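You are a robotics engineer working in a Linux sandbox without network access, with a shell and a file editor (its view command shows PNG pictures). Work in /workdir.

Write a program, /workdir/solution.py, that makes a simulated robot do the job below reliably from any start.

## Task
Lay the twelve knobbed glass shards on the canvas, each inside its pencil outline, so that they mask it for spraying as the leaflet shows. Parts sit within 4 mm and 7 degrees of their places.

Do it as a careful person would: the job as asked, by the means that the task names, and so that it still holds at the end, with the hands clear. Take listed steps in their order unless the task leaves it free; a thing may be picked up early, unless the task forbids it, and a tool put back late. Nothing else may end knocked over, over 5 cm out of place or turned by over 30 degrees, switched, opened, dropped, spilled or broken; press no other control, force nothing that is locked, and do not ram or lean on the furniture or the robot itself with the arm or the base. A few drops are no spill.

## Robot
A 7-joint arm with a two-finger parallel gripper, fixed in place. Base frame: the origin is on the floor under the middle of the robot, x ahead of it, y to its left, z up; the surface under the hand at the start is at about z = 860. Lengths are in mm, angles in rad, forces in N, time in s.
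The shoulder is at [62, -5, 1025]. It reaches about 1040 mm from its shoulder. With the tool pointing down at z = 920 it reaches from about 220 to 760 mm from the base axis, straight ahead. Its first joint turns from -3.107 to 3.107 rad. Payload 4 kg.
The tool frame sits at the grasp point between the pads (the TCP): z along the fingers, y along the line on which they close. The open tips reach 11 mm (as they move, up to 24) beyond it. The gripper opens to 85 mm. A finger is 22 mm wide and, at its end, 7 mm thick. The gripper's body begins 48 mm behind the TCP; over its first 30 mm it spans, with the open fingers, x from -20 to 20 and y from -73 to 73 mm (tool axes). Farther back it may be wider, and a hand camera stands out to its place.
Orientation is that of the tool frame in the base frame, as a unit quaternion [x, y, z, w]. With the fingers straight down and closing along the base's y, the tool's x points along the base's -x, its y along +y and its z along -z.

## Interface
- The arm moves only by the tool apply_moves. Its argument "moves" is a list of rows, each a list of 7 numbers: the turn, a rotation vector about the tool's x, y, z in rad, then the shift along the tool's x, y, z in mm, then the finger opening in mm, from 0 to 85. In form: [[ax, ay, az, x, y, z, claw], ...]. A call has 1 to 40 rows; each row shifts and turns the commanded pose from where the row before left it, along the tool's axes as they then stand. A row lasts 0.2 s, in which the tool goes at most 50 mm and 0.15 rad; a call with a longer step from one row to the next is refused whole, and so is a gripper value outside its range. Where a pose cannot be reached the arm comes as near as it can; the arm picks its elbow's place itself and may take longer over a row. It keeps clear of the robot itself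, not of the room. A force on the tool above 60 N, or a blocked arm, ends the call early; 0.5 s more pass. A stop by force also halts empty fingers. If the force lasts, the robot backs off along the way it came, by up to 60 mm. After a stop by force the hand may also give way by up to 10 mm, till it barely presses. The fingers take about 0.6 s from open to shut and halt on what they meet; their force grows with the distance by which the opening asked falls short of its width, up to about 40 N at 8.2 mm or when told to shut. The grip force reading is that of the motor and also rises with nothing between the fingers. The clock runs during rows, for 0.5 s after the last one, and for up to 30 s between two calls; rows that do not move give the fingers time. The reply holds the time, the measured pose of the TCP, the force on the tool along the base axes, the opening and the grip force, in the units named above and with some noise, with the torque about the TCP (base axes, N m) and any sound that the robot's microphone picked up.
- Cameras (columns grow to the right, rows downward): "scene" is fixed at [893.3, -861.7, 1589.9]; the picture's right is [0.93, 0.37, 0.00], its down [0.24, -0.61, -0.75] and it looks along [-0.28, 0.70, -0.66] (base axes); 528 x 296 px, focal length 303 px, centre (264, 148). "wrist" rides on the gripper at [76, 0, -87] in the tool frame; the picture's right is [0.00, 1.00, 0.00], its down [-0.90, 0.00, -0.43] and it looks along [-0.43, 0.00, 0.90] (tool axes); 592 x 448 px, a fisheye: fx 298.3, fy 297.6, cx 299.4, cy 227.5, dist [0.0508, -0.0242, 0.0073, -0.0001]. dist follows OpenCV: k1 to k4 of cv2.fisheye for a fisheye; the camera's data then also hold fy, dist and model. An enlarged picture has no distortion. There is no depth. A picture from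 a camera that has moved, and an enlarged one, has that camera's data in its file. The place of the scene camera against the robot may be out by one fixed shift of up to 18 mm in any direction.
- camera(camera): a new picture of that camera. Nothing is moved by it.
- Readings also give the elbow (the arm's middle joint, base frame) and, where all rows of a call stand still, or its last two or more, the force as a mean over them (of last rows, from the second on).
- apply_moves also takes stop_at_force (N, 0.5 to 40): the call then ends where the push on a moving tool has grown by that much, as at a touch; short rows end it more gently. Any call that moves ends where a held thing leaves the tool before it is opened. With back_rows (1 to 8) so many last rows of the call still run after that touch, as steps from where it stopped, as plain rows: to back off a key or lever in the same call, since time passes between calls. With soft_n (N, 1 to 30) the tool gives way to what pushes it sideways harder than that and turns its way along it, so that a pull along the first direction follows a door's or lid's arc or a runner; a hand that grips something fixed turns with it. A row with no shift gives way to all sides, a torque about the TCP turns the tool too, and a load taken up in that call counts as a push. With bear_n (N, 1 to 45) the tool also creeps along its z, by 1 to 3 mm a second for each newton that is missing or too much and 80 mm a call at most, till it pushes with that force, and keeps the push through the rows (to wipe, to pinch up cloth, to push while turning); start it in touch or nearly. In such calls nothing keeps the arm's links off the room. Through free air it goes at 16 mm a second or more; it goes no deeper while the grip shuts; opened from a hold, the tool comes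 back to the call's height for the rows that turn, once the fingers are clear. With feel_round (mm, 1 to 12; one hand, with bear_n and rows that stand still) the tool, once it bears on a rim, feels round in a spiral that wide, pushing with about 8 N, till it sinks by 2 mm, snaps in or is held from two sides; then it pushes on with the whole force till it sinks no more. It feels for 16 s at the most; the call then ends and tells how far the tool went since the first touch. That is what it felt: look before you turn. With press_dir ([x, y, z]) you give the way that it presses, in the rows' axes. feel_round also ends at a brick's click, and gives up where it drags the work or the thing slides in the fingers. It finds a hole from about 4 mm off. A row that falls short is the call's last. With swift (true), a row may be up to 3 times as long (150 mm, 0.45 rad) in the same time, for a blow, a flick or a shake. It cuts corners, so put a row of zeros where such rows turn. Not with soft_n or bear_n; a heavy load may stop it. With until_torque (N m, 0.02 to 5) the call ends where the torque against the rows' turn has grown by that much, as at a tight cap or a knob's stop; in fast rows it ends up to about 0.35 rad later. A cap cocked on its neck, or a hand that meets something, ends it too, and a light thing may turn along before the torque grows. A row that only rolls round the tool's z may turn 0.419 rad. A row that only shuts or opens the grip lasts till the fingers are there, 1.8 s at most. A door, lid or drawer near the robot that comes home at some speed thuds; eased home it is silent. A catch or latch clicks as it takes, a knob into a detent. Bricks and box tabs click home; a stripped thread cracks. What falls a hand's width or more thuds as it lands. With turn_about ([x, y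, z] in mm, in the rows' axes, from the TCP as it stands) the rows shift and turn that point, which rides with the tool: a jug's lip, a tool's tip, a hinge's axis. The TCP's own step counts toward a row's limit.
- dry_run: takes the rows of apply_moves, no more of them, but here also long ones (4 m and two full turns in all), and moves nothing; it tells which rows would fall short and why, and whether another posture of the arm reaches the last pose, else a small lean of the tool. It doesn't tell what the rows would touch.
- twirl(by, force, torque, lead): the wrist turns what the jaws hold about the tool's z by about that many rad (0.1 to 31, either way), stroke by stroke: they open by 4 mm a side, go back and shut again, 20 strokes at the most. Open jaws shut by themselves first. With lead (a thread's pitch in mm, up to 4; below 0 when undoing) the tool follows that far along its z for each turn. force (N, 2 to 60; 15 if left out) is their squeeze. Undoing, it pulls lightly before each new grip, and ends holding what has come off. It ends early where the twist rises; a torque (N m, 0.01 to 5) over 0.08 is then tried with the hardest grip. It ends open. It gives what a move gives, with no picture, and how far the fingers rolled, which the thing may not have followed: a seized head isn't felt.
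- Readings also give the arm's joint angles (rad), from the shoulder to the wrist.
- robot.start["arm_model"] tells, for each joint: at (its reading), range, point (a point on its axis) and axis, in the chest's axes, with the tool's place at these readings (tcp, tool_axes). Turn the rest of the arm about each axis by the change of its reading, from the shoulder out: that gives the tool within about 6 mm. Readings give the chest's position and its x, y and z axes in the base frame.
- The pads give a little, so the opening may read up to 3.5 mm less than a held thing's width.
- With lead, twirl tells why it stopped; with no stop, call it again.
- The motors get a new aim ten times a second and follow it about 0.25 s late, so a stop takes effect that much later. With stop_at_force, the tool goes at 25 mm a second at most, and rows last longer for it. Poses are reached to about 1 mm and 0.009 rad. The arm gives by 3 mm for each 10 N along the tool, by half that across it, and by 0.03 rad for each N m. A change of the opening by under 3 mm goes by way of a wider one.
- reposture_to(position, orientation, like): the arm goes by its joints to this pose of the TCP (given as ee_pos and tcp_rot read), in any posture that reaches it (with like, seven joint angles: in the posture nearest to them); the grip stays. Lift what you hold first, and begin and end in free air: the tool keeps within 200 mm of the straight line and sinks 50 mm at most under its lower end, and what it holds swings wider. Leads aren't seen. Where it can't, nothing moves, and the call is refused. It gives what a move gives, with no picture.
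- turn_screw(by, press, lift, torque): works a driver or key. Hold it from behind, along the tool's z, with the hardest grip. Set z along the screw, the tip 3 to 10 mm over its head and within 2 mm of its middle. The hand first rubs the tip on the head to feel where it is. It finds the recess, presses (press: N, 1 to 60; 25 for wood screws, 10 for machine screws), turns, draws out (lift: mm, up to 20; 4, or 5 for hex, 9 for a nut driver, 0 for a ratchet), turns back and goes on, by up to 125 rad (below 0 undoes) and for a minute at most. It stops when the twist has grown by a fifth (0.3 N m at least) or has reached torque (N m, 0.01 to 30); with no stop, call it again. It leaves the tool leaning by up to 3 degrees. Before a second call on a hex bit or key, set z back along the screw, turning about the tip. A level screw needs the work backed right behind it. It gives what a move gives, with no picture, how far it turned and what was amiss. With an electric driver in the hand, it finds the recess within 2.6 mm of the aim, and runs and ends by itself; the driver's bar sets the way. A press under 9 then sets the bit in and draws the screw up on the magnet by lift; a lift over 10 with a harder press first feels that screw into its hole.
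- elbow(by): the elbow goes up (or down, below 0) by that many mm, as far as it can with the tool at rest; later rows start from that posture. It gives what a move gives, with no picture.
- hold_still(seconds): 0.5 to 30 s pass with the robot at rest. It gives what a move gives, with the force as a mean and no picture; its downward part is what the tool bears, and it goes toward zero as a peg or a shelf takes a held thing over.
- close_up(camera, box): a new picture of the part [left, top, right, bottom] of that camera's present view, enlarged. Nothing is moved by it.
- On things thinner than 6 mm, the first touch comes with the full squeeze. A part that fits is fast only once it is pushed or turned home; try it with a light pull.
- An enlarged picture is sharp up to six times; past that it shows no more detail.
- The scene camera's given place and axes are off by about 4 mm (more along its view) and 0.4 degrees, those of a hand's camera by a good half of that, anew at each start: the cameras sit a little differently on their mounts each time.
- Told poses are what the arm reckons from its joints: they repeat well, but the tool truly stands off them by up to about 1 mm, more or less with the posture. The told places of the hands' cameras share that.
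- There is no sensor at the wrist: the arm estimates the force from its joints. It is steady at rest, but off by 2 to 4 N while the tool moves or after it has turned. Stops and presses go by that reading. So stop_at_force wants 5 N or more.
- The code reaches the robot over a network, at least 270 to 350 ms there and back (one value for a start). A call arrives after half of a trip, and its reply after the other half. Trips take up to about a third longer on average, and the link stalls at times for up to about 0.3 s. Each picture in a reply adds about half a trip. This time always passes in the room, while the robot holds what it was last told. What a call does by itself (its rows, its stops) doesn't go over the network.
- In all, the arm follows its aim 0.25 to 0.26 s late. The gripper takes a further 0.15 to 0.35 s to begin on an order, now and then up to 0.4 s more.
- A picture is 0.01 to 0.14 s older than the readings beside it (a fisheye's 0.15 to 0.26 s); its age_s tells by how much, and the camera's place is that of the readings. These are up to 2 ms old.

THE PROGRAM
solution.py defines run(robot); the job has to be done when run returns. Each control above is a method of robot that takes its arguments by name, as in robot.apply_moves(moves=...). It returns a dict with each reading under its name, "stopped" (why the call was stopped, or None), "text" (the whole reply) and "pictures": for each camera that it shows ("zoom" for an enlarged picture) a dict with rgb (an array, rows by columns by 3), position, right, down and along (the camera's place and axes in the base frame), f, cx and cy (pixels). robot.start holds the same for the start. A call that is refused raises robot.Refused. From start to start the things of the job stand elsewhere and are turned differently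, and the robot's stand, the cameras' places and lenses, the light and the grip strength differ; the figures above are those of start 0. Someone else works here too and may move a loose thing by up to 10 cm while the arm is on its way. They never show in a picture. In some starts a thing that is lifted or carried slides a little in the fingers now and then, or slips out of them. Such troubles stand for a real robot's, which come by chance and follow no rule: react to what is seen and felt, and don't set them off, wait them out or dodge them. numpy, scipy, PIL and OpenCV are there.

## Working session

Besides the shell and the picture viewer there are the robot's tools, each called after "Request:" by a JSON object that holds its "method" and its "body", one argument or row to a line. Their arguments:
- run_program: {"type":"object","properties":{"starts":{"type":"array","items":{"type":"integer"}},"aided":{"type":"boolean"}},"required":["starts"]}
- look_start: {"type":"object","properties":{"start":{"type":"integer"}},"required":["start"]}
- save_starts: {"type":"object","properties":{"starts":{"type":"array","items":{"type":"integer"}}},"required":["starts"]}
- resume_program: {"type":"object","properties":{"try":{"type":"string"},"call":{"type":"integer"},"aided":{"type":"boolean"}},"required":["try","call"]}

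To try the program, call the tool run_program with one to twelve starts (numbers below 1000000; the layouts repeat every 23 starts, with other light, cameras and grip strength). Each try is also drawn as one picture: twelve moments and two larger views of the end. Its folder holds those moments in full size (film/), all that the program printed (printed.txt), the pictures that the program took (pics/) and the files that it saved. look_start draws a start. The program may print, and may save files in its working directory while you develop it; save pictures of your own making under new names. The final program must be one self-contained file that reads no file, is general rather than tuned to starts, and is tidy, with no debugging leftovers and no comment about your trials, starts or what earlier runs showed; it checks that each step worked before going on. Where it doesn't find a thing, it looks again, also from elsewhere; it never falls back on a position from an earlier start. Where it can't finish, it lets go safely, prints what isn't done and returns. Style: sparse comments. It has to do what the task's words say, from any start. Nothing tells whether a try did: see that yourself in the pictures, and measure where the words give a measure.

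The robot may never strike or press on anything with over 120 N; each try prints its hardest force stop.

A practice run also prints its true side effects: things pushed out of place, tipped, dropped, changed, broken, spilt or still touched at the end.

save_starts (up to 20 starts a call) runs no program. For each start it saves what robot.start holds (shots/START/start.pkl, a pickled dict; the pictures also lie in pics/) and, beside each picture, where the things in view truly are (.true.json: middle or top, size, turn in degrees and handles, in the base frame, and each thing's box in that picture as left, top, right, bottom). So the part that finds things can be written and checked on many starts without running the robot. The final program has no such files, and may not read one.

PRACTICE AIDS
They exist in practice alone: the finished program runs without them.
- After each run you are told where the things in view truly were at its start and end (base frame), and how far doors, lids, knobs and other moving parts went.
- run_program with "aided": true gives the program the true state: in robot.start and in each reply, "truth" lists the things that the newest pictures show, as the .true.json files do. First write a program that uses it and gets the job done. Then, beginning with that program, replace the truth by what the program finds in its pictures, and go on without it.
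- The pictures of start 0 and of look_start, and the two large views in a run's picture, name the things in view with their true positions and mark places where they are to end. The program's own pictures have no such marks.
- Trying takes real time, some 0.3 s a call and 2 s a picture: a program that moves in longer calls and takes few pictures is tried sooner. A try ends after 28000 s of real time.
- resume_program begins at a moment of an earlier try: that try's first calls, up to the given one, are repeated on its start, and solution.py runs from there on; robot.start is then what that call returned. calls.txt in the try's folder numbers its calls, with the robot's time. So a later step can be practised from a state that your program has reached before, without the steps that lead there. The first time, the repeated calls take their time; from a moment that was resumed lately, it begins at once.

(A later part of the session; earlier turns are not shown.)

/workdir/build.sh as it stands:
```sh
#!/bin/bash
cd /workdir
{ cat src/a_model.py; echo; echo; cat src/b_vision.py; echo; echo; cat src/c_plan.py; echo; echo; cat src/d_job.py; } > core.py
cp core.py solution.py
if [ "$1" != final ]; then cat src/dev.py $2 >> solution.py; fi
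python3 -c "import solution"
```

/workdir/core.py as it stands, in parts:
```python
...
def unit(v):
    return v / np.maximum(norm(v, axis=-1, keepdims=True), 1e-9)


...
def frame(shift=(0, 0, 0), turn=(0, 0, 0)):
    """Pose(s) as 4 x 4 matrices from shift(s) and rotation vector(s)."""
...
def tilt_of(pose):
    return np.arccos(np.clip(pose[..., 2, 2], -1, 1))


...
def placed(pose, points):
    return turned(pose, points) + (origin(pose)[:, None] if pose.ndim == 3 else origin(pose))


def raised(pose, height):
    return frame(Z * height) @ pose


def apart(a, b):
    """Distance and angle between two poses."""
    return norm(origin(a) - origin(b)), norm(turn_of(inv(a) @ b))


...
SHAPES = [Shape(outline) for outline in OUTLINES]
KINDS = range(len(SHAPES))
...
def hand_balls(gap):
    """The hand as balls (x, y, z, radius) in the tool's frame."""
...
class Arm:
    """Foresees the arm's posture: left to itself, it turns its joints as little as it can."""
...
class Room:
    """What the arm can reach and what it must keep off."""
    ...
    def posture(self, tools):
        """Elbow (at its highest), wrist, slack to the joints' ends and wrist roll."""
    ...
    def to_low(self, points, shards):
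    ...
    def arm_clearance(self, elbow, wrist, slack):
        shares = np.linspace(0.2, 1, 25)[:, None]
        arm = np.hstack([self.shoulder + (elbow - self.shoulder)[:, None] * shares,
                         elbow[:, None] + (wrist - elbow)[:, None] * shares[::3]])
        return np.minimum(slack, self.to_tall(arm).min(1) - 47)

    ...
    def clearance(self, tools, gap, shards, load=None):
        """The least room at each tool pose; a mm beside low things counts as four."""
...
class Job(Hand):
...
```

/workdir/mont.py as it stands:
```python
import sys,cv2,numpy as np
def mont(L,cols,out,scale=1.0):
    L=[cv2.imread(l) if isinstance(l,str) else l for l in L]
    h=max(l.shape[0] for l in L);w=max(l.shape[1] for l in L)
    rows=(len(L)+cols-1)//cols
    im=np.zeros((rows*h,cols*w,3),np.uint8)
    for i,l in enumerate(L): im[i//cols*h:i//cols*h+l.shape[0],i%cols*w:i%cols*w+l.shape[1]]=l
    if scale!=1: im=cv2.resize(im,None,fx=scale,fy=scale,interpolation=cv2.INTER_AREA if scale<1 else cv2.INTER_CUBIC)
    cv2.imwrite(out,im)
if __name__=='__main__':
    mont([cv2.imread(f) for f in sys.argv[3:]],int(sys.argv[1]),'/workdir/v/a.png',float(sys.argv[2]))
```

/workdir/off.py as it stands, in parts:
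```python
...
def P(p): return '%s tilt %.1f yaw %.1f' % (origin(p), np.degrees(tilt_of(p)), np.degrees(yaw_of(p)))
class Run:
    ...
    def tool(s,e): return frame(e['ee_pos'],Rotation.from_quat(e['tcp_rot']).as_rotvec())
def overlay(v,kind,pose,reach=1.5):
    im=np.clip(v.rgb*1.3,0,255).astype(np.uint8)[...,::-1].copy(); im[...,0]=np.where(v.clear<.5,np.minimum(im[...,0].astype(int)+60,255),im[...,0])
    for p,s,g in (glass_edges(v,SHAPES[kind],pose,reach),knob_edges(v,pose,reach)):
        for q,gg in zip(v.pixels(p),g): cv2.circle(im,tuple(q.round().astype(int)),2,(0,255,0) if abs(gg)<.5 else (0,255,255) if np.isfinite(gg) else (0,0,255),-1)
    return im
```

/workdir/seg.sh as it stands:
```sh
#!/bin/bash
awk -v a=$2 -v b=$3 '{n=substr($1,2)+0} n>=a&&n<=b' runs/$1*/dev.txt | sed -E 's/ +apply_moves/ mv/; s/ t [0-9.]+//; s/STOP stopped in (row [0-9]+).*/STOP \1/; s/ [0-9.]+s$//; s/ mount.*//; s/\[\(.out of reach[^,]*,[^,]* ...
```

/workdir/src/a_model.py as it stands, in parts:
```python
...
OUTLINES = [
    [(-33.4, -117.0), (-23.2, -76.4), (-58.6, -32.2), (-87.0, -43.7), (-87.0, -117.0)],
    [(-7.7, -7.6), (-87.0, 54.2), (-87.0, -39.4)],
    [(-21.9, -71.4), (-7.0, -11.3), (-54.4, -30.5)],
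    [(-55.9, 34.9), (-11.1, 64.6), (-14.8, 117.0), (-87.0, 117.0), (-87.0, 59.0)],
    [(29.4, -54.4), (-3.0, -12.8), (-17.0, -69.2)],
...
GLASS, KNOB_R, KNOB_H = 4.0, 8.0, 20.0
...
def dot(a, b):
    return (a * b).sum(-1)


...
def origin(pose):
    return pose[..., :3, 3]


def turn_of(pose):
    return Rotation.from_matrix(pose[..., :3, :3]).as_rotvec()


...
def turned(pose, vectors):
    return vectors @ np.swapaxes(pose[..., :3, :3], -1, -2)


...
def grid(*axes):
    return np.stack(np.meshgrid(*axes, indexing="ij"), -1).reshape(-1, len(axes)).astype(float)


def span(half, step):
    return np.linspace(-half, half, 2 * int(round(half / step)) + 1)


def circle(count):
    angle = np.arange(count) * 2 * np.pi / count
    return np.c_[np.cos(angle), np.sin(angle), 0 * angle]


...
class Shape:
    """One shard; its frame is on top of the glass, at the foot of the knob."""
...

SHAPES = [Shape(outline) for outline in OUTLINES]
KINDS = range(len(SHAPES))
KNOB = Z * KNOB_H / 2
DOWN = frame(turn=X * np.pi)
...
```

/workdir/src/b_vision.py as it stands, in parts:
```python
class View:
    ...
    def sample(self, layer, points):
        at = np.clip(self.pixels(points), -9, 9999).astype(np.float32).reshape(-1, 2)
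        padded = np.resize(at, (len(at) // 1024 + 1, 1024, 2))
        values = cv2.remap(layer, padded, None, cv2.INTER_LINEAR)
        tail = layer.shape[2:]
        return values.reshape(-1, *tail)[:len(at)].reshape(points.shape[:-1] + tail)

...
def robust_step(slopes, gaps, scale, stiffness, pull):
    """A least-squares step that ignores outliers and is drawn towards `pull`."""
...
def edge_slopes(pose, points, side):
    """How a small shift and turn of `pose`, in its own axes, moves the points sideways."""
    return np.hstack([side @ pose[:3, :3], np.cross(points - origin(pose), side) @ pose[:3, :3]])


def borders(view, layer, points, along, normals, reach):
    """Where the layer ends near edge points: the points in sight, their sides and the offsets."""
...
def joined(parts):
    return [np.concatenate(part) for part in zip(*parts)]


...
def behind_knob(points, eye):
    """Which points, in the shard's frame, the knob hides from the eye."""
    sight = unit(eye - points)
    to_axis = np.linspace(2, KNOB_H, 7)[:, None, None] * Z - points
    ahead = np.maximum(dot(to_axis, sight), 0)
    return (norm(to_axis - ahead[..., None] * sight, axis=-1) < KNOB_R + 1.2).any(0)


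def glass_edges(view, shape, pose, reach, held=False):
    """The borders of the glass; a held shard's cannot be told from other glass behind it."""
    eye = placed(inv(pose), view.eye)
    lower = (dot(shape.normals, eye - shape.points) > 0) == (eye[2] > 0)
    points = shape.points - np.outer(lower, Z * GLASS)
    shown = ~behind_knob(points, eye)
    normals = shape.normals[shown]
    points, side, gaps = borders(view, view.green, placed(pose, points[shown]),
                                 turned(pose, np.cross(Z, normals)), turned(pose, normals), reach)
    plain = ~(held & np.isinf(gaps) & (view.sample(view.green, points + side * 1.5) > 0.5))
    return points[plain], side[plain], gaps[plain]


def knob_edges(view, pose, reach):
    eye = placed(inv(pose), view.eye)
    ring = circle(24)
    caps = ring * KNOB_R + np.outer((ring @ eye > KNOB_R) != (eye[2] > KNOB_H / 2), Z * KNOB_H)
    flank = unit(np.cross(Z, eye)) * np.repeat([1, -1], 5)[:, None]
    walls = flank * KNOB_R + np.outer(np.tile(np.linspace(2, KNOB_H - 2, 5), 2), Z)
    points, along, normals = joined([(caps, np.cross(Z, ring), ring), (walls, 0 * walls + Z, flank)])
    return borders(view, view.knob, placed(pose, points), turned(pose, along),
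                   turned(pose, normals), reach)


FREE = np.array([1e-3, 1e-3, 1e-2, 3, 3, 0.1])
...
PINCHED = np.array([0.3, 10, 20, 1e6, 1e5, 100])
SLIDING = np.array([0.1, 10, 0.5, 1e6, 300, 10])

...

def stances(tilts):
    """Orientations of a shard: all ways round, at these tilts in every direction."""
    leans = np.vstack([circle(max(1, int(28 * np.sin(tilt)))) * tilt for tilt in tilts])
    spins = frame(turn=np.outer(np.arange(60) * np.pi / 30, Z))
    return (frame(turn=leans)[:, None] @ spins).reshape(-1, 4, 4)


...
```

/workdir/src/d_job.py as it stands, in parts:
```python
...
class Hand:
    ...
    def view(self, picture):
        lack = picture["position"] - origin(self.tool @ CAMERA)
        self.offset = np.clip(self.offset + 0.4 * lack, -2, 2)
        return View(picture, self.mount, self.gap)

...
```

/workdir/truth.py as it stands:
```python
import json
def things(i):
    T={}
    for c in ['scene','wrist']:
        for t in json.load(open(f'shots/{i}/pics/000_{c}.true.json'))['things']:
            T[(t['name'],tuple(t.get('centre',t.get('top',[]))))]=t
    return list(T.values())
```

```bash
cd /workdir && cat > t6.py <<'E'
from off import *
rows=[]
for d in sorted(glob.glob('runs/009*')+glob.glob('runs/010*')):
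    r=Run(os.path.basename(d)); R=Room(Arm(r.start)); R.leaflet=r.leaflet
    for name,kw,e in r.log:
        if name=='elbow':
            el,wr,sl,_=R.posture(r.tool(e)[None]); side=unit(np.cross(Z,wr[0]-R.shoulder))
            rise=norm(np.cross(el[0]-R.shoulder,unit(wr[0]-R.shoulder)))
            rows.append((abs((e['elbow']-el[0])@side),rise))
A=np.array(rows); print(len(A))
for lo,hi in ((0,120),(120,160),(160,200),(200,240),(240,400)):
    m=(A[:,1]>=lo)&(A[:,1]<hi)
    if m.any(): print(lo,hi,m.sum(),np.percentile(A[m,0],[50,75,90,99,100]))
E
python3 t6.py; ./seg.sh 010_start61 150 176 | grep -v " mv "; ./seg.sh 010_start61 331 340| grep -v " mv "; ./seg.sh 010_start4004 160 170 | grep -v " mv "; ./seg.sh 010_start4004 291 300| grep -v " mv "
```

```text
205
0 120 14 [14.8 16.9 18.1 20.8 21.2]
120 160 11 [32.3 39.8 40.1 40.8 40.9]
160 200 153 [39.2 41.8 44.3 57.3 60.1]
200 240 25 [40.2 56.6 59.7 62.3 62.8]
240 400 2 [51.9 54.1 55.4 56.1 56.2]
[151] > examine kind 5 [542.3 -99.4 895.9] tilt 0.1 yaw 0.3
[153] fit_shard pics [58] kind 5 [544.3 -98.7 895.9] tilt 0.1 yaw 0.3 s=0.84 moved 2.1
[153] fit_canvas pics [58] [ 565.9 -129.5  891.9] tilt 0.1 yaw 0.2 s=1.00
[153] > advance 5
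[153] > examine kind 5 [544.3 -98.7 895.9] tilt 0.1 yaw 0.3
[155] fit_shard pics [59] kind 5 [544.4 -98.6 895.9] tilt 0.1 yaw 0.2 s=0.84 moved 0.2
[155] > plan kind 5 [544.4 -98.6 895.9] tilt 0.1 yaw 0.2
[155] plan -> pitch 0.00 goal [ 542.3 -100.1  895.9] tilt 0.1 yaw 0.1
[155] > pick kind 5 [544.4 -98.6 895.9] tilt 0.1 yaw 0.2
[157] fit_shard pics [60] kind 5 [544.1 -99.2 895.9] tilt 0.1 yaw 0.3 s=0.77 moved 0.7
[160] > put
[162] fit_held pics [61] kind 5 [ 542.1 -100.3  931.6] tilt 0.1 yaw 0.1 s=0.75 moved 0.1 0.2
[164] fit_held pics [62] kind 5 [ 542.5 -100.2  902.6] tilt 0.1 yaw 0.2 s=0.84 moved 0.0 0.1
[166] fit_held pics [63] kind 5 [ 542.8 -100.   896. ] tilt 0.1 yaw 0.3 s=0.70 moved 0.1 0.1
[168] > examine kind 5 [ 542.8 -100.   895.9] tilt 0.1 yaw 0.3
[170] fit_shard pics [64] kind 5 [ 542.5 -100.3  896. ] tilt 0.1 yaw 0.3 s=0.75 moved 0.3
[170] fit_canvas pics [64] [ 565.7 -129.8  891.9] tilt 0.1 yaw 0.2 s=1.00
[170] > advance 6
[170] > examine kind 6 [ 678.3 -328.   868.2] tilt 1.1 yaw -6.4
[174] identify pics [65, 66] [(6, 0.75, '[ 678.7 -328.7  869.3] tilt 0.7 yaw -6.4'), (1, 0.32, '')]
[174] > plan kind 6 [ 678.7 -328.7  869.3] tilt 0.7 yaw -6.4
[174] plan -> pitch 0.30 goal [ 585.4 -223.3  895.8] tilt 0.1 yaw 0.1
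[174] > pick kind 6 [ 678.7 -328.7  869.3] tilt 0.7 yaw -6.4
[176] fit_shard pics [67] kind 6 [ 678.9 -328.9  869.3] tilt 0.7 yaw -6.3 s=0.80 moved 0.2
[331] fit_shard pics [119] kind 11 [ 624.  -174.2  895.8] tilt 0.1 yaw 0.2 s=0.80 moved 0.4
[331] fit_canvas pics [119] [ 565.5 -129.5  891.9] tilt 0.1 yaw 0.1 s=0.98
[331] > inspect
[333] fit_canvas pics [120] [ 565.2 -129.6  891.9] tilt 0.1 yaw 0.1 s=1.00
[333] fit_shard pics [120] kind 4 [ 568.5 -175.1  895.9] tilt 0.1 yaw 0.3 s=0.65 moved 0.6
[333] fit_shard pics [120] kind 11 [ 623.2 -174.4  895.9] tilt 0.1 yaw 0.3 s=0.72 moved 0.8
[333] fit_shard pics [120] kind 6 [ 584.6 -222.9  895.9] tilt 0.1 yaw 0.1 s=0.88 moved 0.8
[333] fit_shard pics [120] kind 0 [ 507.  -209.4  895.9] tilt 0.1 yaw 0.2 s=0.86 moved 0.3
[333] fit_shard pics [120] kind 2 [ 537.7 -167.7  895.9] tilt 0.1 yaw 0.0 s=0.61 moved 0.7
[335] fit_canvas pics [121] [ 565.8 -129.7  891.9] tilt 0.1 yaw 0.1 s=1.00
[335] fit_shard pics [121] kind 10 [634.6 -87.8 895.9] tilt 0.1 yaw 0.4 s=0.71 moved 0.7
[335] fit_shard pics [121] kind 8 [596.5 -40.1 896. ] tilt 0.0 yaw -0.2 s=0.60 moved 0.6
[335] fit_shard pics [121] kind 7 [574.3 -94.7 895.9] tilt 0.1 yaw 0.4 s=0.51 moved 0.3
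[335] fit_shard pics [121] kind 9 [ 595.5 -117.6  895.9] tilt 0.1 yaw 0.5 s=0.68 moved 0.3
[335] fit_shard pics [121] kind 1 [ 506.1 -127.7  896. ] tilt 0.1 yaw -0.0 s=0.76 moved 1.0
[335] fit_shard pics [121] kind 3 [515.1 -48.4 896.1] tilt 0.1 yaw 0.2 s=0.70 moved 0.7
[335] fit_shard pics [121] kind 5 [540.1 -99.9 896. ] tilt 0.1 yaw 0.4 s=0.78 moved 2.4
[335] > advance 5
[335] > examine kind 5 [ 542.5 -100.3  896. ] tilt 0.1 yaw 0.3
[339] identify pics [122, 123] [(5, 0.75, '[540.1 -99.7 896.5] tilt 0.6 yaw 0.6'), (2, 0.51, '')]
[339] > plan kind 5 [540.1 -99.7 896.5] tilt 0.6 yaw 0.6
[339] plan -> pitch 0.00 goal [ 542.3 -100.1  895.9] tilt 0.1 yaw 0.1
[339] > pick kind 5 [540.1 -99.7 896.5] tilt 0.6 yaw 0.6
[160] fit_held pics [61] kind 5 [541.6 -99.8 902.9] tilt 0.1 yaw 0.1 s=0.65 moved 0.1 0.2
[162] fit_held pics [62] kind 5 [ 540.5 -100.3  896.4] tilt 0.2 yaw 2.1 s=0.71 moved 1.2 2.0
[165] fit_held pics [63] kind 5 [ 541.6 -100.1  895.1] tilt 0.1 yaw -0.4 s=0.67 moved 0.3 0.5
[167] > examine kind 5 [ 541.6 -100.1  896.3] tilt 0.2 yaw -0.4
[169] fit_shard pics [64] kind 5 [ 543.2 -100.1  896.3] tilt 0.2 yaw 0.0 s=0.81 moved 1.6
[169] fit_canvas pics [64] [ 564.7 -129.3  892.4] tilt 0.2 yaw 0.1 s=1.00
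[169] > advance 6
[169] > examine kind 6 [ 736.3 -217.1  866.1] tilt 0.8 yaw -110.3
[291] fit_shard pics [106] kind 11 [ 623.4 -174.8  896.7] tilt 0.2 yaw 0.1 s=0.75 moved 0.7
[291] fit_canvas pics [106] [ 564.5 -129.4  892.4] tilt 0.2 yaw 0.0 s=1.00
[291] > inspect
[293] fit_canvas pics [107] [ 564.8 -129.5  892.4] tilt 0.2 yaw 0.1 s=1.00
[293] fit_shard pics [107] kind 11 [ 624.1 -174.5  896.7] tilt 0.2 yaw 0.0 s=0.54 moved 0.8
[293] fit_shard pics [107] kind 4 [ 568.8 -175.6  896.5] tilt 0.2 yaw 0.9 s=0.45 moved 0.3
[293] fit_shard pics [107] kind 6 [ 584.5 -223.5  896.7] tilt 0.2 yaw -0.0 s=0.67 moved 0.2
[293] fit_shard pics [107] kind 0 [ 504.4 -210.2  896.6] tilt 0.2 yaw 0.0 s=0.59 moved 0.2
[293] fit_shard pics [107] kind 2 [ 537.4 -167.7  896.5] tilt 0.2 yaw 0.3 s=0.75 moved 0.2
[295] fit_canvas pics [108] [ 564.8 -129.8  892.4] tilt 0.2 yaw 0.0 s=1.00
[295] fit_shard pics [108] kind 10 [633.9 -89.2 896.4] tilt 0.2 yaw 0.1 s=0.64 moved 1.2
[295] fit_shard pics [108] kind 8 [595.  -39.8 896.3] tilt 0.2 yaw 0.2 s=0.49 moved 0.5
[295] fit_shard pics [108] kind 7 [572.9 -95.6 896.4] tilt 0.2 yaw -0.3 s=0.58 moved 0.9
[295] fit_shard pics [108] kind 1 [ 505.1 -128.   896.3] tilt 0.1 yaw -0.6 s=0.68 moved 0.6
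[295] fit_shard pics [108] kind 3 [514.9 -49.1 896.1] tilt 0.2 yaw 0.5 s=0.69 moved 0.6
[295] fit_shard pics [108] kind 5 [ 539.  -101.   896.3] tilt 0.2 yaw 0.7 s=0.67 moved 4.3
[295] fit_shard pics [108] kind 9 [ 595.6 -119.2  896.4] tilt 0.2 yaw 0.0 s=0.83 moved 1.0
[295] > advance 5
[295] > examine kind 5 [ 543.2 -100.1  896.3] tilt 0.2 yaw 0.0
[299] identify pics [109, 110] [(5, 0.72, '[ 538.8 -100.6  895.6] tilt 1.8 yaw 0.5'), (9, 0.45, '')]
[299] > plan kind 5 [ 538.8 -100.6  895.6] tilt 1.8 yaw 0.5
[299] plan -> pitch 0.00 goal [541.3 -99.9 896.3] tilt 0.2 yaw 0.0
[299] > pick kind 5 [ 538.8 -100.6  895.6] tilt 1.8 yaw 0.5
```

```bash
cd /workdir && cat mock.py && grep -h "plan ->" runs/009*/dev.txt runs/010*/dev.txt | awk '{print $5}' | sort | uniq -c; grep -B1 "plan -> pitch 0.[5-9]" runs/009*/dev.txt runs/010*/dev.txt | grep -v "^--" | paste - - | sed -E 's/runs.0.._start//g; s/.dev.txt.//g' | cut -c1-150
```

```text
"""Offline stand-in: kinematics, crude contact, ray-cast pictures."""
import os,sys,pickle,time
os.environ['OMP_NUM_THREADS']='1';os.environ['OPENBLAS_NUM_THREADS']='1'
sys.path.insert(0,'/workdir')
from core import *
import solution
from truth import things
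cv2.setNumThreads(1)
ORDER=[11,8,6,10,7,4,3,0,1,5,2,9]
SIZES=[np.ptp(s.corners,axis=0)[[1,0]] for s in SHAPES]
def prism(flat,z0,z1):
    flat=np.array(flat,float)[:,:2]; e=np.roll(flat,-1,0)-flat; n=unit(np.c_[e[:,1],-e[:,0],0*e[:,0]])
    N=np.vstack([n,Z,-Z]); d=np.r_[dot(n[:,:2],flat),z1,-z0]
    return N,d,np.vstack([np.c_[flat,np.full(len(flat),z)] for z in(z0,z1)])
TEX=np.full((2400,1800),255,np.uint8)
for o in OUTLINES: cv2.polylines(TEX,[((np.array(o)+CLOTH)*10).round().astype(np.int32)],True,90,6)
TEX=cv2.GaussianBlur(TEX,(0,0),1.5)
class Refused(Exception): pass
class Mock:
    Refused=Refused
    def __init__(s,i,slip=0,nudge=0,seed=0):
        s.start=pickle.load(open(f'/workdir/shots/{i%23}/start.pkl','rb')); s.rng=np.random.default_rng(i+seed)
        s.arm=Arm(s.start); s.room=Room(s.arm); s.q=np.array(s.start['joint angles']); s.gap=85.; s.t=0; s.n=s.pics=s.elbows=0
        s.cmd=s.arm.forward(s.q)[0]; s.slip,s.nudge=slip,nudge; s.ev=[]; s.least=(99,0); s.picks=0
        T=things(i%23); y0={8:-30,10:-30,11:-80,17:-80}.get(i%23,-130); s.y0=y0
        s.room.canvas=frame((565,y0,892)); s.room.leaflet=frame((426,y0,860)); s.room.cans=[np.array(c,float) for c in((653,y0+508,812),(480,y0+715,860),(600,y0+630,860))]
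        s.shards={}
        for t in T:
            if t['name']=='knobbed shard':
                k=int(np.argmin([norm(z-t['size'][:2]) for z in SIZES])); c=SHAPES[k].corners
                s.shards[k]=s.rest(k,frame(t['centre'],Z*np.radians(t['yaw']-90))@frame(-(c.max(0)+c.min(0))/2),False)
        for k in KINDS:
            while k not in s.shards:
                p=frame((s.rng.uniform(470,660),y0+s.rng.choice([-1,1])*s.rng.uniform(220,400),870),Z*s.rng.uniform(0,7))
                if s.free(k,p): s.shards[k]=s.rest(k,p,False); s.ev.append('made%d'%k)
        s.held=None; s.mount=frame(s.rng.normal(0,1.5,3),s.rng.normal(0,.003,3)); s.bias=np.append(unit(s.rng.normal(size=2)),0)
    def free(s,k,p):
        c=placed(p,SHAPES[k].points*1.1)
        if (abs(placed(inv(s.room.canvas),c)[:,:2])<FRAME).all(1).any() or s.room.to_tall(c).min()<5: return False
        return not any(Shard(j,q,{}).overlaps(k,p) for j,q in s.shards.items() if j!=k)
    def height(s,P,but=None,others=True):
        h=np.full(len(P),860.)
        for sd in(-1,1): h[(abs(P[:,:2]-(560,s.y0+305*sd))<(125,140)).all(1)]=866
        L=abs(placed(inv(s.room.canvas),P)[:,:2]); h[(L<FRAME).all(1)]=894; h[(L<CLOTH).all(1)]=892
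        for k,p in s.shards.items():
            if k!=but and others and norm(origin(p)-P.mean(0))<200:
                z=p[2,3]-((P[:,:2]-p[:2,3])@p[:2,2])/p[2,2]; L=placed(inv(p),np.c_[P[:,:2],z]); N,d,_=prism(SHAPES[k].corners,-9,9)
                h=np.where((L@N.T<d).all(1),np.maximum(h,z+20*(norm(L[:,:2],axis=1)<8)),h)
        return h
    def under(s,k): return np.vstack([SHAPES[k].corners]+[SHAPES[k].points[::2]*f for f in(1,.8,.6,.4,.2)])-4*Z
    def rest(s,k,p,others=True):
        from scipy.optimize import linprog
        p=frame(origin(p),Z*yaw_of(p)); P=placed(p,s.under(k)); h=s.height(P,k,others); D=P[:,:2]-p[:2,3]
        a,b,c=linprog([0,0,1],-np.c_[D,np.ones(len(D))],-h,bounds=[(-.7,.7),(-.7,.7),(0,None)]).x
        n=unit(np.array([-a,-b,1])); return frame((*p[:2,3],c+4),unit(np.cross(Z,n))*np.arccos(n[2]))@frame(turn=Z*yaw_of(p))
    @property
    def tool(s): return s.arm.forward(s.q)[0]
    def reply(s,stopped=None):
        T,j,_=s.arm.forward(s.q); s.n+=1; s.t+=.9
        if s.n>2500: raise SystemExit('too many calls')
        return {'stopped':stopped,'time':round(s.t,1),'ee_pos':(origin(T)+s.rng.normal(0,.15,3)).round(1).tolist(),'tcp_rot':Rotation.from_matrix(T[:3,:3]).as_quat().round(3).tolist(),'force':[0,0,0],'finger_gap':s.gap,'joint angles':s.q.round(3).tolist(),'elbow':j[3].tolist(),'pictures':{},'text':''}
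    def ik(s,goal):
        for _ in range(4):
            T,j,a=s.arm.forward(s.q); J=np.hstack([np.cross(a,origin(T)-j),a*300]).T; e=np.r_[origin(goal)-origin(T),300*turn_of(goal@inv(T))]
            if norm(e)<.02: break
            s.q=np.clip(s.q+J.T@np.linalg.solve(J@J.T+30*np.eye(6),e),*s.arm.ranges.T)
        if s.held is not None: s.shards[s.held]=s.tool@s.hold
    def touch(s):
        T,j,_=s.arm.forward(s.q); b=hand_balls(s.gap); P=placed(T,b[:,:3])
        tall=min(s.room.arm_clearance(j[3:4],j[5:6],99)[0]+6,(s.room.to_tall(P)-b[:,3]).min())
        low=(P[:,2]-b[:,3]-s.height(P,s.held)).min()+1
        if s.held is not None:
            U=placed(s.shards[s.held],s.under(s.held)); low=min(low,(U[:,2]-s.height(U,s.held)).min()); tall=min(tall,s.room.to_tall(U).min()+8)
        s.least=min(s.least,(round(float(tall)),s.n+1)); return low
    def apply_moves(s,moves,stop_at_force=None):
        M=np.array(moves)
        if len(M)>40 or norm(M[:,3:6],axis=1).max()>50 or any(norm(r[:3])>(.419 if not r[[0,1,3,4,5]].any() else .15) for r in M): raise Refused('row too long')
        for i,r in enumerate(M):
            old=s.cmd; s.cmd=s.cmd@frame(r[3:6],r[:3]); s.ik(s.cmd); s.t+=.2
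            if s.held is not None and r[6]>17: k=s.held; s.held=None; z=s.shards[k][2,3]; s.shards[k]=s.rest(k,s.shards[k]); z-=s.shards[k][2,3]; z>4 and s.ev.append('fall%d@%d'%(z,s.n+1))
            if s.held is None:
                s.gap=r[6]
                if r[6]<16 and not r[:6].any() and i==0:
                    for k,p in s.shards.items():
                        h=inv(s.tool)@p; c=placed(h,Z*14)
                        if abs(c[0])<11 and abs(c[1])<8 and -10<c[2]<26: h[1,3]-=c[1]; s.held,s.hold,s.gap=k,h,16.4; s.picks+=1
            if s.touch()<-2.5 and r[:6].any() and s.cmd[2,3]<old[2,3]+.3:
                s.ev.append('%s@%d'%('touch' if stop_at_force else 'HIT',s.n+1)); s.cmd=old; s.ik(old); return s.reply('force')
            if s.held is not None and norm(r[3:6])>8 and s.rng.random()<s.slip:
                if s.rng.random()<.5:
                    s.hold=frame(s.rng.normal(0,2,3)*(1,0,1))@s.hold@frame(Z*14)@frame(turn=Z*s.rng.normal(0,.1)+s.hold[1,:3]*s.rng.normal(0,.06))@frame(-Z*14); s.ev.append('slide@%d'%(s.n+1))
                else:
                    k=s.held; s.held=None; s.gap=6; s.shards[k]=s.rest(k,frame(s.rng.normal(0,8,3))@s.shards[k]@frame(turn=Z*s.rng.normal(0,.2))); s.ev.append('slip%d(%.0f)@%d'%(k,np.degrees(tilt_of(s.shards[k])),s.n+1)); return s.reply('left')
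        if s.held is None and len(M)>6 and s.rng.random()<s.nudge:
            k=min(s.shards,key=lambda k:norm(origin(s.shards[k])-origin(s.cmd)))
            for _ in range(30):
                p=frame(s.rng.uniform(-70,70,3))@s.shards[k]@frame(turn=Z*s.rng.normal(0,.4))
                if s.free(k,p) and norm(p[:2,3]-(62,0))<800 and s.cmd[2,3]>920: s.shards[k]=s.rest(k,p); s.ev.append('moved%d@%d'%(k,s.n+1)); break
        s.ik(frame(s.rng.normal(0,.45,3))@s.cmd@frame(turn=s.rng.normal(0,.003,3)))
        return s.reply()
    def reposture_to(s,position,orientation,like):
        s.q=np.array(like,float); s.cmd=tool_of({'ee_pos':position,'tcp_rot':orientation}); s.ik(s.cmd); s.ik(s.cmd); return s.reply()
    def hold_still(s,seconds): return s.reply()
    def elbow(s,by):
        s.elbows+=1
        for _ in range(60):
            T,j,a=s.arm.forward(s.q); n=np.linalg.svd(np.hstack([np.cross(a,origin(T)-j),a*300]).T)[2][-1]*.06
            d=[s.arm.forward(s.q+w*n)[1][3,2]-j[3,2] for w in(1,-1)]
            if max(d)<.5: break
            s.q=s.q+n*(1 if d[0]>d[1] else -1); s.ik(s.cmd)
        s.t+=1; return s.reply()
    def render(s,lens,pose,rays):
        true=pose; eye=origin(true); H,W=rays.shape[:2]; D=(rays@true[:3,:3].T).astype(np.float32)
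        depth=np.where(D[...,2]<-.01,(860-eye[2])/np.minimum(D[...,2],-.01),1e6); rgb=np.zeros((H,W,3),np.float32)+(150,146,140)
        G,K=(60,98,80),(170,110,55); R=s.room
        O=[(frame((560,s.y0+305*d,860)),prism(rectangle((125,140)),0,6),(50,50,52)) for d in(-1,1)]
        O+=[(R.canvas,prism(rectangle(CLOTH),-32,0),None)]+[(R.canvas@frame(c),prism(rectangle(h),-32,2),(185,148,85)) for c,h in(((100,0,0),(10,140)),((-100,0,0),(10,140)),((0,130,0),(90,10)),((0,-130,0),(90,10)))]
        u=unit(np.insert(LEAFLET_TOP,1,0)); S=R.leaflet.copy(); S[:3,:3]=S[:3,:3]@np.column_stack([Y,u,np.cross(Y,u)])
        O+=[(S,prism(rectangle((210,153))+(0,153),-2,0),(215,212,205))]+[(S,prism([(a,c),(b,c),(b,d),(a,d)],0,.3),G) for a,b,c,d in LEAFLET_PANELS]
        O+=[(frame(c),prism(circle(20)*33,0,200),(40,50,120)) for c in R.cans]
        for k,p in s.shards.items(): O+=[(p,prism(SHAPES[k].corners,-4,0),G),(p,prism(circle(20)*8.05,0,20),K)]
        for p,(N,d,V),col in O:
            L=placed(inv(true)@p,V); box=(slice(None),slice(None))
            if L[:,2].max()<0: continue
            if L[:,2].min()>15:
                px=project(lens,L); m=3+(lens.get('dist') is not None)*.15*np.ptp(px,axis=0).max(); lo=np.maximum(px.min(0)-m,0).astype(int); hi=np.minimum(px.max(0)+m,(W,H)).astype(int)
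                if (hi<=lo).any(): continue
                box=(slice(lo[1],hi[1]),slice(lo[0],hi[0]))
            e=placed(inv(p),eye); num=(d-N@e).astype(np.float32); Nw=turned(p,N).astype(np.float32); Db=D[box]
            t0=np.zeros(Db.shape[:2],np.float32); t1=depth[box].astype(np.float32); sh=t0.copy()
            for n,nu in zip(Nw,num):
                den=Db@n; t=nu/(den+1e-12); m=(den<0)&(t>t0); t0=np.where(m,t,t0); sh=np.where(m,np.float32(.75+.25*n[2]),sh); t1=np.where(den>=0,np.minimum(t1,t),t1)
            hit=(t0<t1)&(t0>0)
            if col is None:
                L=placed(inv(p),eye+Db[hit]*t0[hit][:,None]); ij=((L[:,:2]+CLOTH)*10).round().astype(int); c=TEX[ij[:,1].clip(0,2399),ij[:,0].clip(0,1799)][:,None]*np.array([.9,.88,.82])
            else: c=sh[hit][:,None]*col
            rgb[box][hit]=c; depth[box][hit]=t0[hit]
        s.pics+=1; s.n+=1; s.t+=.4
        return cv2.GaussianBlur(rgb,(0,0),.6).astype(np.uint8)
    def shot(s,lens,turn,rays):
        told=frame(s.bias)@s.tool@CAMERA@turn
        return {**lens,'rgb':s.render(lens,s.tool@CAMERA@s.mount@turn,rays),'position':origin(told),'right':told[:3,0],'down':told[:3,1],'along':told[:3,2]}
    def unproject(s,px):
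        l=s.start['pictures']['wrist']; u=(px-(l['cx'],l['cy']))/(l['f'],l['fy']); r=norm(u,axis=-1,keepdims=True)+1e-9
        a=np.linspace(0,1.6,500); th=np.interp(r,a*np.polyval([*l['dist'][::-1],1],a*a),a); return np.concatenate([u/r*np.sin(th),np.cos(th)],-1)
    def camera(s,camera):
        return {'pictures':{'wrist':s.shot(s.start['pictures']['wrist'],np.eye(4),s.unproject(np.dstack(np.meshgrid(np.arange(592),np.arange(448)))+.5))}}
    def close_up(s,camera,box):
        l,t,r,b=box
        if r-l<8 or b-t<8: raise Refused('box')
        a=s.unproject(np.array([(l+r)/2,(t+b)/2])); x=unit(np.cross(Y,a)); turn=np.eye(4); turn[:3,:3]=np.column_stack([x,np.cross(a,x),a])
        c=s.unproject(np.array([(l,t),(r,t),(l,b),(r,b)],float))@turn[:3,:3]; f=296/abs(c[:,:2]/c[:,2:]).max()
        g=(np.dstack(np.meshgrid(np.arange(592),np.arange(592)))+.5-296)/f
        return {'pictures':{'zoom':s.shot({'f':f,'cx':296,'cy':296},turn,np.dstack([g,np.ones((592,592))]))}}
def trial(i,slip=0,nudge=0,prep=None):
    os.chdir('/workdir'); m=Mock(i,slip,nudge); d=f'/workdir/mk/{i}'; os.makedirs(d,exist_ok=True); os.chdir(d); t=time.time()
    if prep: prep(m)
    import io,contextlib,importlib
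    importlib.reload(solution); buf=io.StringIO()
    with contextlib.redirect_stdout(buf): solution.run(m)
    e=[apart(p,m.room.canvas@SHAPES[k].home) for k,p in sorted(m.shards.items())]; e=np.array(e); bad=[k for k in KINDS if e[k,0]>3 or e[k,1]>.08]
    print(i,'OK' if not bad else 'BAD%s'%bad,'err %.1f'%e[:,0].max(),'calls',m.n,'pics',m.pics,'picks',m.picks,'elb',m.elbows,'least',m.least,' '.join(m.ev)[:300],'%.0fs'%(time.time()-t),'|',buf.getvalue().replace('Trying again: ','').replace('All twelve shards lie inside their outlines.','').replace('the shard slipped out of the fingers','slip').replace('\n',' ')[:400],flush=True)
if __name__=='__main__':
    for i in sys.argv[3:]: trial(int(i),float(sys.argv[1]),float(sys.argv[2]))
      7 
    177 0.00
     48 0.15
     52 0.30
     15 0.42
      9 0.54
      9 0.62
      3 0.70
      6 0.78
      2 0.86
46[177] > plan kind 6 [ 730.6 -332.2  866. ] tilt 5.9 yaw -18.4	46[177] plan -> pitch 0.54 goal [ 583.6 -223.9  896. ] tilt 0.0 yaw -0.1
47[201] > plan kind 7 [ 650.  -470.5  869.8] tilt 0.9 yaw 44.9	47[201] plan -> pitch 0.62 goal [573.8 -95.4 896.4] tilt 0.0 yaw 0.3
48[186] > plan kind 7 [ 706.  -494.6  865.8] tilt 11.1 yaw 35.0	48[186] plan -> pitch 0.86 goal [ 465.9 -429.   871.9] tilt 0.0 yaw 120.0
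50[206] > plan kind 7 [ 727.4 -473.2  863.1] tilt 1.0 yaw -29.4	50[206] plan -> pitch 0.62 goal [572.6 -95.3 896.4] tilt 0.1 yaw -0.1
51[191] > plan kind 7 [ 736.  -493.7  864.9] tilt 1.3 yaw 11.2	51[191] plan -> pitch 0.78 goal [ 474.7 -319.5  870.5] tilt 0.0 yaw -60.0
52[215] > plan kind 7 [ 711.6 -462.5  866.5] tilt 10.8 yaw 67.4	52[215] plan -> pitch 0.78 goal [572.3 -95.7 896.4] tilt 0.2 yaw 0.2
53[220] > plan kind 7 [ 697.2 -490.8  868.2] tilt 10.5 yaw -36.7	53[220] plan -> pitch 0.70 goal [573.4 -95.9 896.5] tilt 0.2 yaw 0.1
55[60] > plan kind 0 [801.4 148.  863.3] tilt 0.7 yaw -174.7	55[60] plan -> pitch 0.54 goal [ 505.6 -208.9  895.9] tilt 0.1 yaw -0.1
55[238] > plan kind 7 [ 659.3 -470.8  869.4] tilt 1.3 yaw 41.7	55[238] plan -> pitch 0.54 goal [573.2 -94.2 895.9] tilt 0.1 yaw -0.1
56[189] > plan kind 7 [ 689.3 -385.3  868.9] tilt 12.6 yaw -83.2	56[189] plan -> pitch 0.70 goal [573.1   6.8 896.8] tilt 0.2 yaw -0.2
59[119] > plan kind 3 [782.1 284.5 863.1] tilt 0.8 yaw 51.0	59[119] plan -> pitch 0.62 goal [513.6 -48.7 895.9] tilt 0.2 yaw 0.0
59[204] > plan kind 6 [ 724.5 -419.5  866.2] tilt 5.4 yaw -26.8	59[204] plan -> pitch 0.62 goal [ 584.  -224.4  896.4] tilt 0.2 yaw 0.0
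62[159] > plan kind 6 [ 731.2 -366.4  866. ] tilt 5.3 yaw -21.6	62[159] plan -> pitch 0.54 goal [ 583.  -224.1  896.4] tilt 0.1 yaw -0.3
1001[165] > plan kind 6 [ 714.7 -361.8  867.8] tilt 5.9 yaw 151.5	1001[165] plan -> pitch 0.54 goal [ 585.9 -419.9  870.7] tilt 0.0 yaw 90.0
1001[205] > plan kind 7 [ 696.7 -467.9  868.1] tilt 9.4 yaw -98.1	1001[205] plan -> pitch 0.70 goal [ 485.9 -409.9  870.7] tilt 0.0 yaw 180.0
2002[188] > plan kind 7 [ 649.5 -470.2  869. ] tilt 1.3 yaw 44.8	2002[188] plan -> pitch 0.62 goal [573.4 -95.  896.4] tilt 0.1 yaw 0.1
3003[168] > plan kind 6 [ 725.2 -420.4  866.3] tilt 6.7 yaw -26.8	3003[168] plan -> pitch 0.62 goal [ 584.8 -224.9  895.9] tilt 0.1 yaw -0.0
4004[194] > plan kind 7 [ 705.3 -496.4  867.1] tilt 11.1 yaw 34.7	4004[194] plan -> pitch 0.86 goal [572.7 -94.4 896.3] tilt 0.2 yaw 0.0
49[176] > plan kind 7 [ 649.9 -469.3  872.1] tilt 0.5 yaw 44.9	49[176] plan -> pitch 0.62 goal [573.5 -93.8 897.2] tilt 0.3 yaw 0.2
60[179] > plan kind 7 [ 663.6 -472.5  870.4] tilt 1.0 yaw 42.1	60[179] plan -> pitch 0.78 goal [574.1 -95.7 896. ] tilt 0.1 yaw 0.1
61[193] > plan kind 7 [ 649.6 -469.6  869.9] tilt 0.9 yaw 44.8	61[193] plan -> pitch 0.62 goal [573.6 -94.6 895.9] tilt 0.1 yaw 0.1
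63[194] > plan kind 7 [ 649.5 -420.4  870.5] tilt 1.0 yaw 44.8	63[194] plan -> pitch 0.62 goal [573.5 -44.9 896.4] tilt 0.2 yaw 0.1
64[170] > plan kind 6 [ 713.  -348.5  866.4] tilt 7.5 yaw -102.4	64[170] plan -> pitch 0.54 goal [ 586.3 -223.5  895.9] tilt 0.2 yaw 0.1
64[195] > plan kind 7 [ 734.2 -488.5  863.4] tilt 1.5 yaw -22.2	64[195] plan -> pitch 0.78 goal [ 567.  -319.7  869.4] tilt 0.0 yaw -90.0
65[164] > plan kind 6 [ 702.4 -351.2  867.9] tilt 6.8 yaw -24.5	65[164] plan -> pitch 0.54 goal [ 585.8 -223.8  896.1] tilt 0.1 yaw 0.2
65[194] > plan kind 7 [ 702.4 -470.3  867.8] tilt 13.0 yaw -102.0	65[194] plan -> pitch 0.78 goal [ 477.  -420.1  870.4] tilt 0.0 yaw -30.0
66[158] > plan kind 6 [ 711.  -345.3  867.5] tilt 5.3 yaw 15.3	66[158] plan -> pitch 0.54 goal [ 584.2 -223.9  896.2] tilt 0.1 yaw 0.1
67[162] > plan kind 6 [ 692.5 -404.4  868.6] tilt 7.2 yaw -17.9	67[162] plan -> pitch 0.54 goal [ 584.1 -222.   896.5] tilt 0.1 yaw -0.1
67[207] > plan kind 7 [ 736.1 -494.1  864.5] tilt 0.2 yaw -110.5	67[207] plan -> pitch 0.78 goal [ 474.3 -408.1  870.3] tilt 0.0 yaw -60.0
```

```bash
cd /workdir && cat > t7.py <<'E'
from off import *
r=Run('010_start1001'); R=Room(Arm(r.start)); R.leaflet=frame((432,-130,860)); R.canvas=r.canvas
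print(R.shoulder)
import core
def make(sw):
    def up(self,tools):
        elbow, wrist, slack, _ = self.posture(tools)
        sway = unit(np.cross(Z, wrist - self.shoulder)) * sw
        return np.min([self.arm_clearance(elbow + way, wrist, slack) for way in (sway, -sway)], axis=0)
    Room.upright_clearance=up
ys=range(-620,400,60)
for sw in (33,50):
    make(sw); print('sway',sw); print('    ',' '.join('%5d'%y for y in ys))
    for x in (260,300,340,380,440,660,700,740,770,800,830):
        out=[]
        for y in ys:
            T=frame((x,y,864))@Job.GRIPS
            c=np.min([R.clearance(raised(T,u),30,[]) for u in (0,18,36)],axis=0); out.append(c.max())
        print(x,' '+' '.join('%5.0f'%c for c in out))
E
python3 t7.py; python3 - <<'E'
import pickle,glob,numpy as np
for d in sorted(glob.glob('/workdir/runs/010*'))[:12]:
    s=pickle.load(open(d+'/log.pkl','rb'))['start']; print(d[-10:],s['chest position'],np.round(s['arm_model']['point'][0]),s['ee_pos'])
E
```

```text
[  60.1    0.1 1024.7]
sway 33
      -620  -560  -500  -440  -380  -320  -260  -200  -140   -80   -20    40   100   160   220   280   340
260     31    31    31    31    27   -14   -28   -31   -31   -35   -43   -35     7    31    31    31    31
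300     31    31    31    31    27   -31   -67   -68   -71   -71   -71   -46     8    31    31    31    31
340     31    31    31    31    27   -31   -71   -78   -78   -78   -78   -51     9    31    31    31    31
380     31    31    31    31    27   -27   -43   -43   -43   -43   -43   -34     9    31    31    31    31
440     31    31    31    31    30     5     3     3     3     3     3     3    18    31    31    31    31
660     25    31    31    31    31    31   -42   -86   -86   -86   -74    31    31    31    31    31    31
700      6    23    31    31    31    31    30    29    30    30    30    31    31    31    31    31    31
740    -19     5    20    27    31    31    31    31    31    31    31    31    31    31    31    31    31
770    -40   -12     5    16    26    31    31    31    31    31    31    31    31    31    31    31    29
800    -54   -32   -10     5    14    19    26    29    31    31    31    31    31    30    29    24    19
830    -68   -49   -29   -10    -0     9    15    18    21    25    25    25    23    22    18    12     8
sway 50
      -620  -560  -500  -440  -380  -320  -260  -200  -140   -80   -20    40   100   160   220   280   340
260     31    31    31    31    27   -14   -28   -31   -31   -35   -43   -35     7    31    31    31    31
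300     31    31    31    31    27   -31   -67   -68   -71   -71   -71   -46     8    31    31    31    31
340     31    31    31    31    27   -31   -71   -78   -78   -78   -78   -51     9    31    31    31    31
380     31    31    31    31    27   -27   -43   -43   -43   -43   -43   -34     9    31    31    31    31
440     31    31    31    31    30     5     3     3     3     3     3     3    18    31    31    31    31
660     21    31    31    31    31    31   -42   -86   -86   -86   -74    31    31    31    31    31    31
700      1    18    30    31    31    31    30    29    30    30    30    31    31    31    31    31    31
740    -23     1    16    22    31    31    31    31    31    31    31    31    31    31    31    31    31
770    -45   -16     1    13    22    27    31    31    31    31    31    31    31    31    31    31    25
800    -52   -34   -13     2    11    16    24    27    31    31    31    31    31    29    26    22    16
830    -69   -48   -31   -14    -2     8    12    17    20    25    25    24    23    20    16    12     5
_start1001 [0.1, 0.1, 1024.7] [  60.    0. -128.] [371.5, -58.5, 1204.0]
_start2002 [0.1, -0.1, 1024.8] [  60.    0. -128.] [235.7, -293.0, 1127.6]
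_start3003 [-0.0, 0.0, 1024.7] [  60.    0. -128.] [399.9, 197.2, 1142.1]
_start4004 [-0.1, -0.0, 1025.0] [  60.    0. -128.] [232.5, -295.9, 1188.3]
10_start49 [-0.1, 0.1, 1024.9] [  60.    0. -128.] [370.2, -71.2, 1159.6]
10_start60 [-0.0, 0.0, 1024.9] [  60.    0. -128.] [327.2, -185.5, 1199.9]
10_start61 [0.1, -0.1, 1024.9] [  60.    0. -128.] [392.3, -239.9, 1188.4]
10_start63 [-0.2, -0.1, 1024.8] [  60.    0. -128.] [414.6, -218.8, 1165.9]
10_start64 [-0.2, 0.0, 1024.8] [  60.    0. -128.] [448.3, -104.8, 1126.5]
10_start65 [-0.1, 0.1, 1024.7] [  60.    0. -128.] [374.2, -39.8, 1163.0]
10_start66 [-0.0, -0.1, 1024.9] [  60.    0. -128.] [375.2, 25.0, 1152.7]
10_start67 [0.2, -0.1, 1024.7] [  60.    0. -128.] [458.8, -29.4, 1088.0]
```

```bash
cd /workdir && cat > t8.py <<'E'
from off import *
allc=[]
for d in sorted(glob.glob('runs/009*')+glob.glob('runs/010*')):
    r=Run(os.path.basename(d)); R=Room(Arm(r.start)); R.leaflet=r.leaflet; R.canvas=r.canvas
    last={}; msg=[]
    for i,(n,ids,a,res) in enumerate(r.fits):
        if n=='fit_held' and r.fits[i+1][0]!='fit_held' and apart(res[0],r.canvas@SHAPES[a[0]].home)[0]<20:
            k=a[0]; T=r.tool(r.pics[ids[0]][1]); b=hand_balls(23); H=placed(T[None],b[:,:3])
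            ds=[(R.to_low(H,[r.canvas@SHAPES[j].home])-b[:,3]).min() for j in range(k)]+[9]
            allc.append((k,min(ds)))
            if min(ds)<4: msg.append('k%d pitch %.2f clear %.1f to %d'%(k,np.pi-tilt_of(T),min(ds),np.argmin(ds)))
        if n=='fit_shard' and res[1]>.3 and apart(res[0],r.canvas@SHAPES[a[0]].home)[0]<20:
            k=a[0]
            if k in last and r.fits[i-1][0]!='fit_held' and apart(last[k],res[0])[0]>1.5: msg.append('MOVED k%d %.1f'%(k,apart(last[k],res[0])[0]))
            last[k]=res[0]
    print(d[14:],msg)
A=np.array(allc); print([(k,np.percentile(A[A[:,0]==k,1],[0,50]).round(1).tolist()) for k in KINDS])
E
python3 t8.py
```

```text
46 []
47 ['k7 pitch 0.62 clear 3.0 to 5']
48 []
50 []
51 []
52 ['k7 pitch 0.79 clear 3.1 to 5']
53 []
54 []
55 ['k7 pitch 0.55 clear 1.2 to 5', 'MOVED k5 2.2']
56 ['k7 pitch 0.70 clear 3.9 to 5']
59 []
62 []
1001 []
2002 ['k7 pitch 0.45 clear 2.4 to 5']
3003 []
4004 ['k7 pitch 0.86 clear 2.2 to 5', 'MOVED k5 4.3']
49 ['k7 pitch 0.61 clear 3.5 to 5']
60 ['k7 pitch 0.78 clear 1.8 to 5', 'MOVED k5 2.0']
61 ['k7 pitch 0.43 clear -0.7 to 5', 'MOVED k5 2.4']
63 ['k7 pitch 0.62 clear 3.4 to 5']
64 []
65 []
66 []
67 ['k11 pitch 0.02 clear 3.5 to 0']
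[(0, [9.0, 9.0]), (1, [4.7, 5.9]), (2, [5.2, 6.2]), (3, [4.9, 6.5]), (4, [4.2, 5.8]), (5, [4.2, 5.8]), (6, [5.8, 6.7]), (7, [-0.7, 5.7]), (8, [5.6, 6.8]), (9, [4.2, 5.9]), (10, [5.0, 6.6]), (11, [3.5, 5.6])]
```

```bash
cd /workdir && cp -r src src_v3 && python3 - <<'E'
import re
def sub(path,a,b):
    s=open(path).read(); assert s.count(a)==1,(path,a,s.count(a)); open(path,'w').write(s.replace(a,b))
A,B,C,D=['src/'+n for n in('a_model.py','b_vision.py','c_plan.py','d_job.py')]
sub(A,'''SHAPES = [Shape(outline) for outline in OUTLINES]
KINDS = range(len(SHAPES))
''','''# A disc stands for an unknown shard, of which only the knob can be made out.
SHAPES = [Shape(outline) for outline in (*OUTLINES, 65 * circle(12)[:, :2])]
KINDS, UNKNOWN = range(len(OUTLINES)), len(OUTLINES)
''')
s=open(B).read()
i,j=s.index('def glass_edges'),s.index('def knob_edges')
s=s[:i]+'''def glass_edges(view, shape, pose, reach):
    eye = placed(inv(pose), view.eye)
    lower = (dot(shape.normals, eye - shape.points) > 0) == (eye[2] > 0)
    points = shape.points - np.outer(lower, Z * GLASS)
    shown = ~behind_knob(points, eye)
    normals = shape.normals[shown]
    return borders(view, view.green, placed(pose, points[shown]),
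                   turned(pose, np.cross(Z, normals)), turned(pose, normals), reach)


'''+s[j:]
i,j=s.index('SLIDING = '),s.index('def stances')
s=s[:i]+'''

def fit_shard(views, kind, start, stiffness):
    """Refine a shard's pose on its edges. Gives the pose and the share of edges that agree."""
    pose = start
    for reach in (4, 2.5, 1.5, 1):
        knob = [knob_edges(view, pose, reach) for view in views]
        glass = joined(knob if kind == UNKNOWN else
                       [glass_edges(view, SHAPES[kind], pose, reach) for view in views])
        points, side, gaps = joined([glass] + knob)
        found = np.isfinite(gaps)
        if found.sum() < 12:
            return start, 0.0
        slopes, back = edge_slopes(pose, points, side), inv(pose) @ start
        step = robust_step(slopes[found], gaps[found], reach / 3, stiffness,
                           np.r_[origin(back), turn_of(back)])
        pose = pose @ frame(step[:3], step[3:])
    glass, knob = np.split(np.exp(-((gaps - slopes @ step) / 0.5) ** 2), [len(glass[0])])
    return pose, glass.sum() / (len(glass) + 3) * (0.75 + 0.25 * knob.sum() / (len(knob) + 1))


def fit_held(view, kind, start, pinch):
    """The pose of a shard whose knob may have slid or spun between pads closing along `pinch`."""
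    pinch = unit(turned(inv(start), pinch) * (1, 1, 0))
    axes = np.kron(np.eye(2), [np.cross(pinch, Z), pinch, Z])
    best, merit = start, 0.15
    for ahead, spin in grid(span(5, 5), span(0.3, 0.15)):
        guess = start @ frame(ahead * axes[0, :3], spin * Z)
        pose, support = fit_shard([view], kind, guess, axes.T * PINCHED @ axes)
        doubt = np.dot(apart(start, pose), (0.02, 0.5))
        if support - doubt > merit:
            best, merit = pose, support - doubt
    return best


def fit_knob(views, knob):
    """Like `fit_shard`, from the knob alone; it counts only with glass round its foot."""
    starts = frame(knob, np.vstack([0 * Z, 0.45 * circle(6)])) @ frame(-KNOB)
    pose, support = max((fit_shard(views, UNKNOWN, start, FREE) for start in starts),
                        key=lambda fit: fit[1])
    foot = placed(pose, circle(24) * (KNOB_R + 3))
    return pose, support * (np.mean([view.sample(view.green, foot) for view in views]) > 0.4)


'''+s[j:]
open(B,'w').write(s)
E
./build.sh dev; cat > t9.py <<'E'
from off import *
from multiprocessing import Pool
cv2.setNumThreads(1)
def one(d):
    r=Run(os.path.basename(d)); out=[]
    for n,ids,a,res in r.fits:
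        if n=='identify' and len(ids)>=2:
            k=max(res,key=lambda k:res[k][1]); p,s=fit_knob([r.view(i) for i in ids],a[0]); q=res[k][0]
            out.append((norm(placed(p,KNOB)-placed(q,KNOB)),p[2,3]-q[2,3],np.degrees(tilt_of(inv(q)@p)),s,res[k][1],len(ids)))
    return out
if __name__=='__main__':
    print([round(s.radius) for s in SHAPES])
    A=np.array(sum(Pool().map(one,sorted(glob.glob('runs/009*')+glob.glob('runs/010*'))),[])); np.set_printoptions(precision=2)
    print(len(A)); print(np.percentile(A,[0,1,5,25,50,75,95,99,100],axis=0))
    r=Run('010_start1001'); ims=[]
    for n,ids,a,res in r.fits:
        if n=='identify' and len(ids)==1:
            k=max(res,key=lambda k:res[k][1])
            if res[k][1]<.3: print(ids,k,P(res[k][0]),res[k][1]); ims.append(overlay(r.view(ids[0]),k,res[k][0]))
    mont(ims,3,'v/a.png',.8)
E
OMP_NUM_THREADS=1 OPENBLAS_NUM_THREADS=1 python3 t9.py
```

```text
[48, 58, 34, 50, 33, 37, 63, 39, 62, 34, 66, 78, 65]
307
[[ 0.11 -1.52  0.53  0.56  0.44  2.  ]
 [ 0.14 -1.12  1.07  0.58  0.53  2.  ]
 [ 0.21 -0.18  1.41  0.63  0.65  2.  ]
 [ 0.68  0.58  1.86  0.67  0.73  2.  ]
 [ 0.96  0.93  2.26  0.7   0.79  2.  ]
 [ 1.31  1.26  2.68  0.73  0.83  2.  ]
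 [ 1.63  1.62  3.59  0.75  0.87  2.  ]
 [ 1.93  1.9   4.66  0.78  0.88  2.  ]
 [ 2.32  2.23  5.92  0.8   0.89  2.  ]]
[77] 7 [ 529.93 -647.17  869.47] tilt 0.0 yaw 72.0 0.0
```

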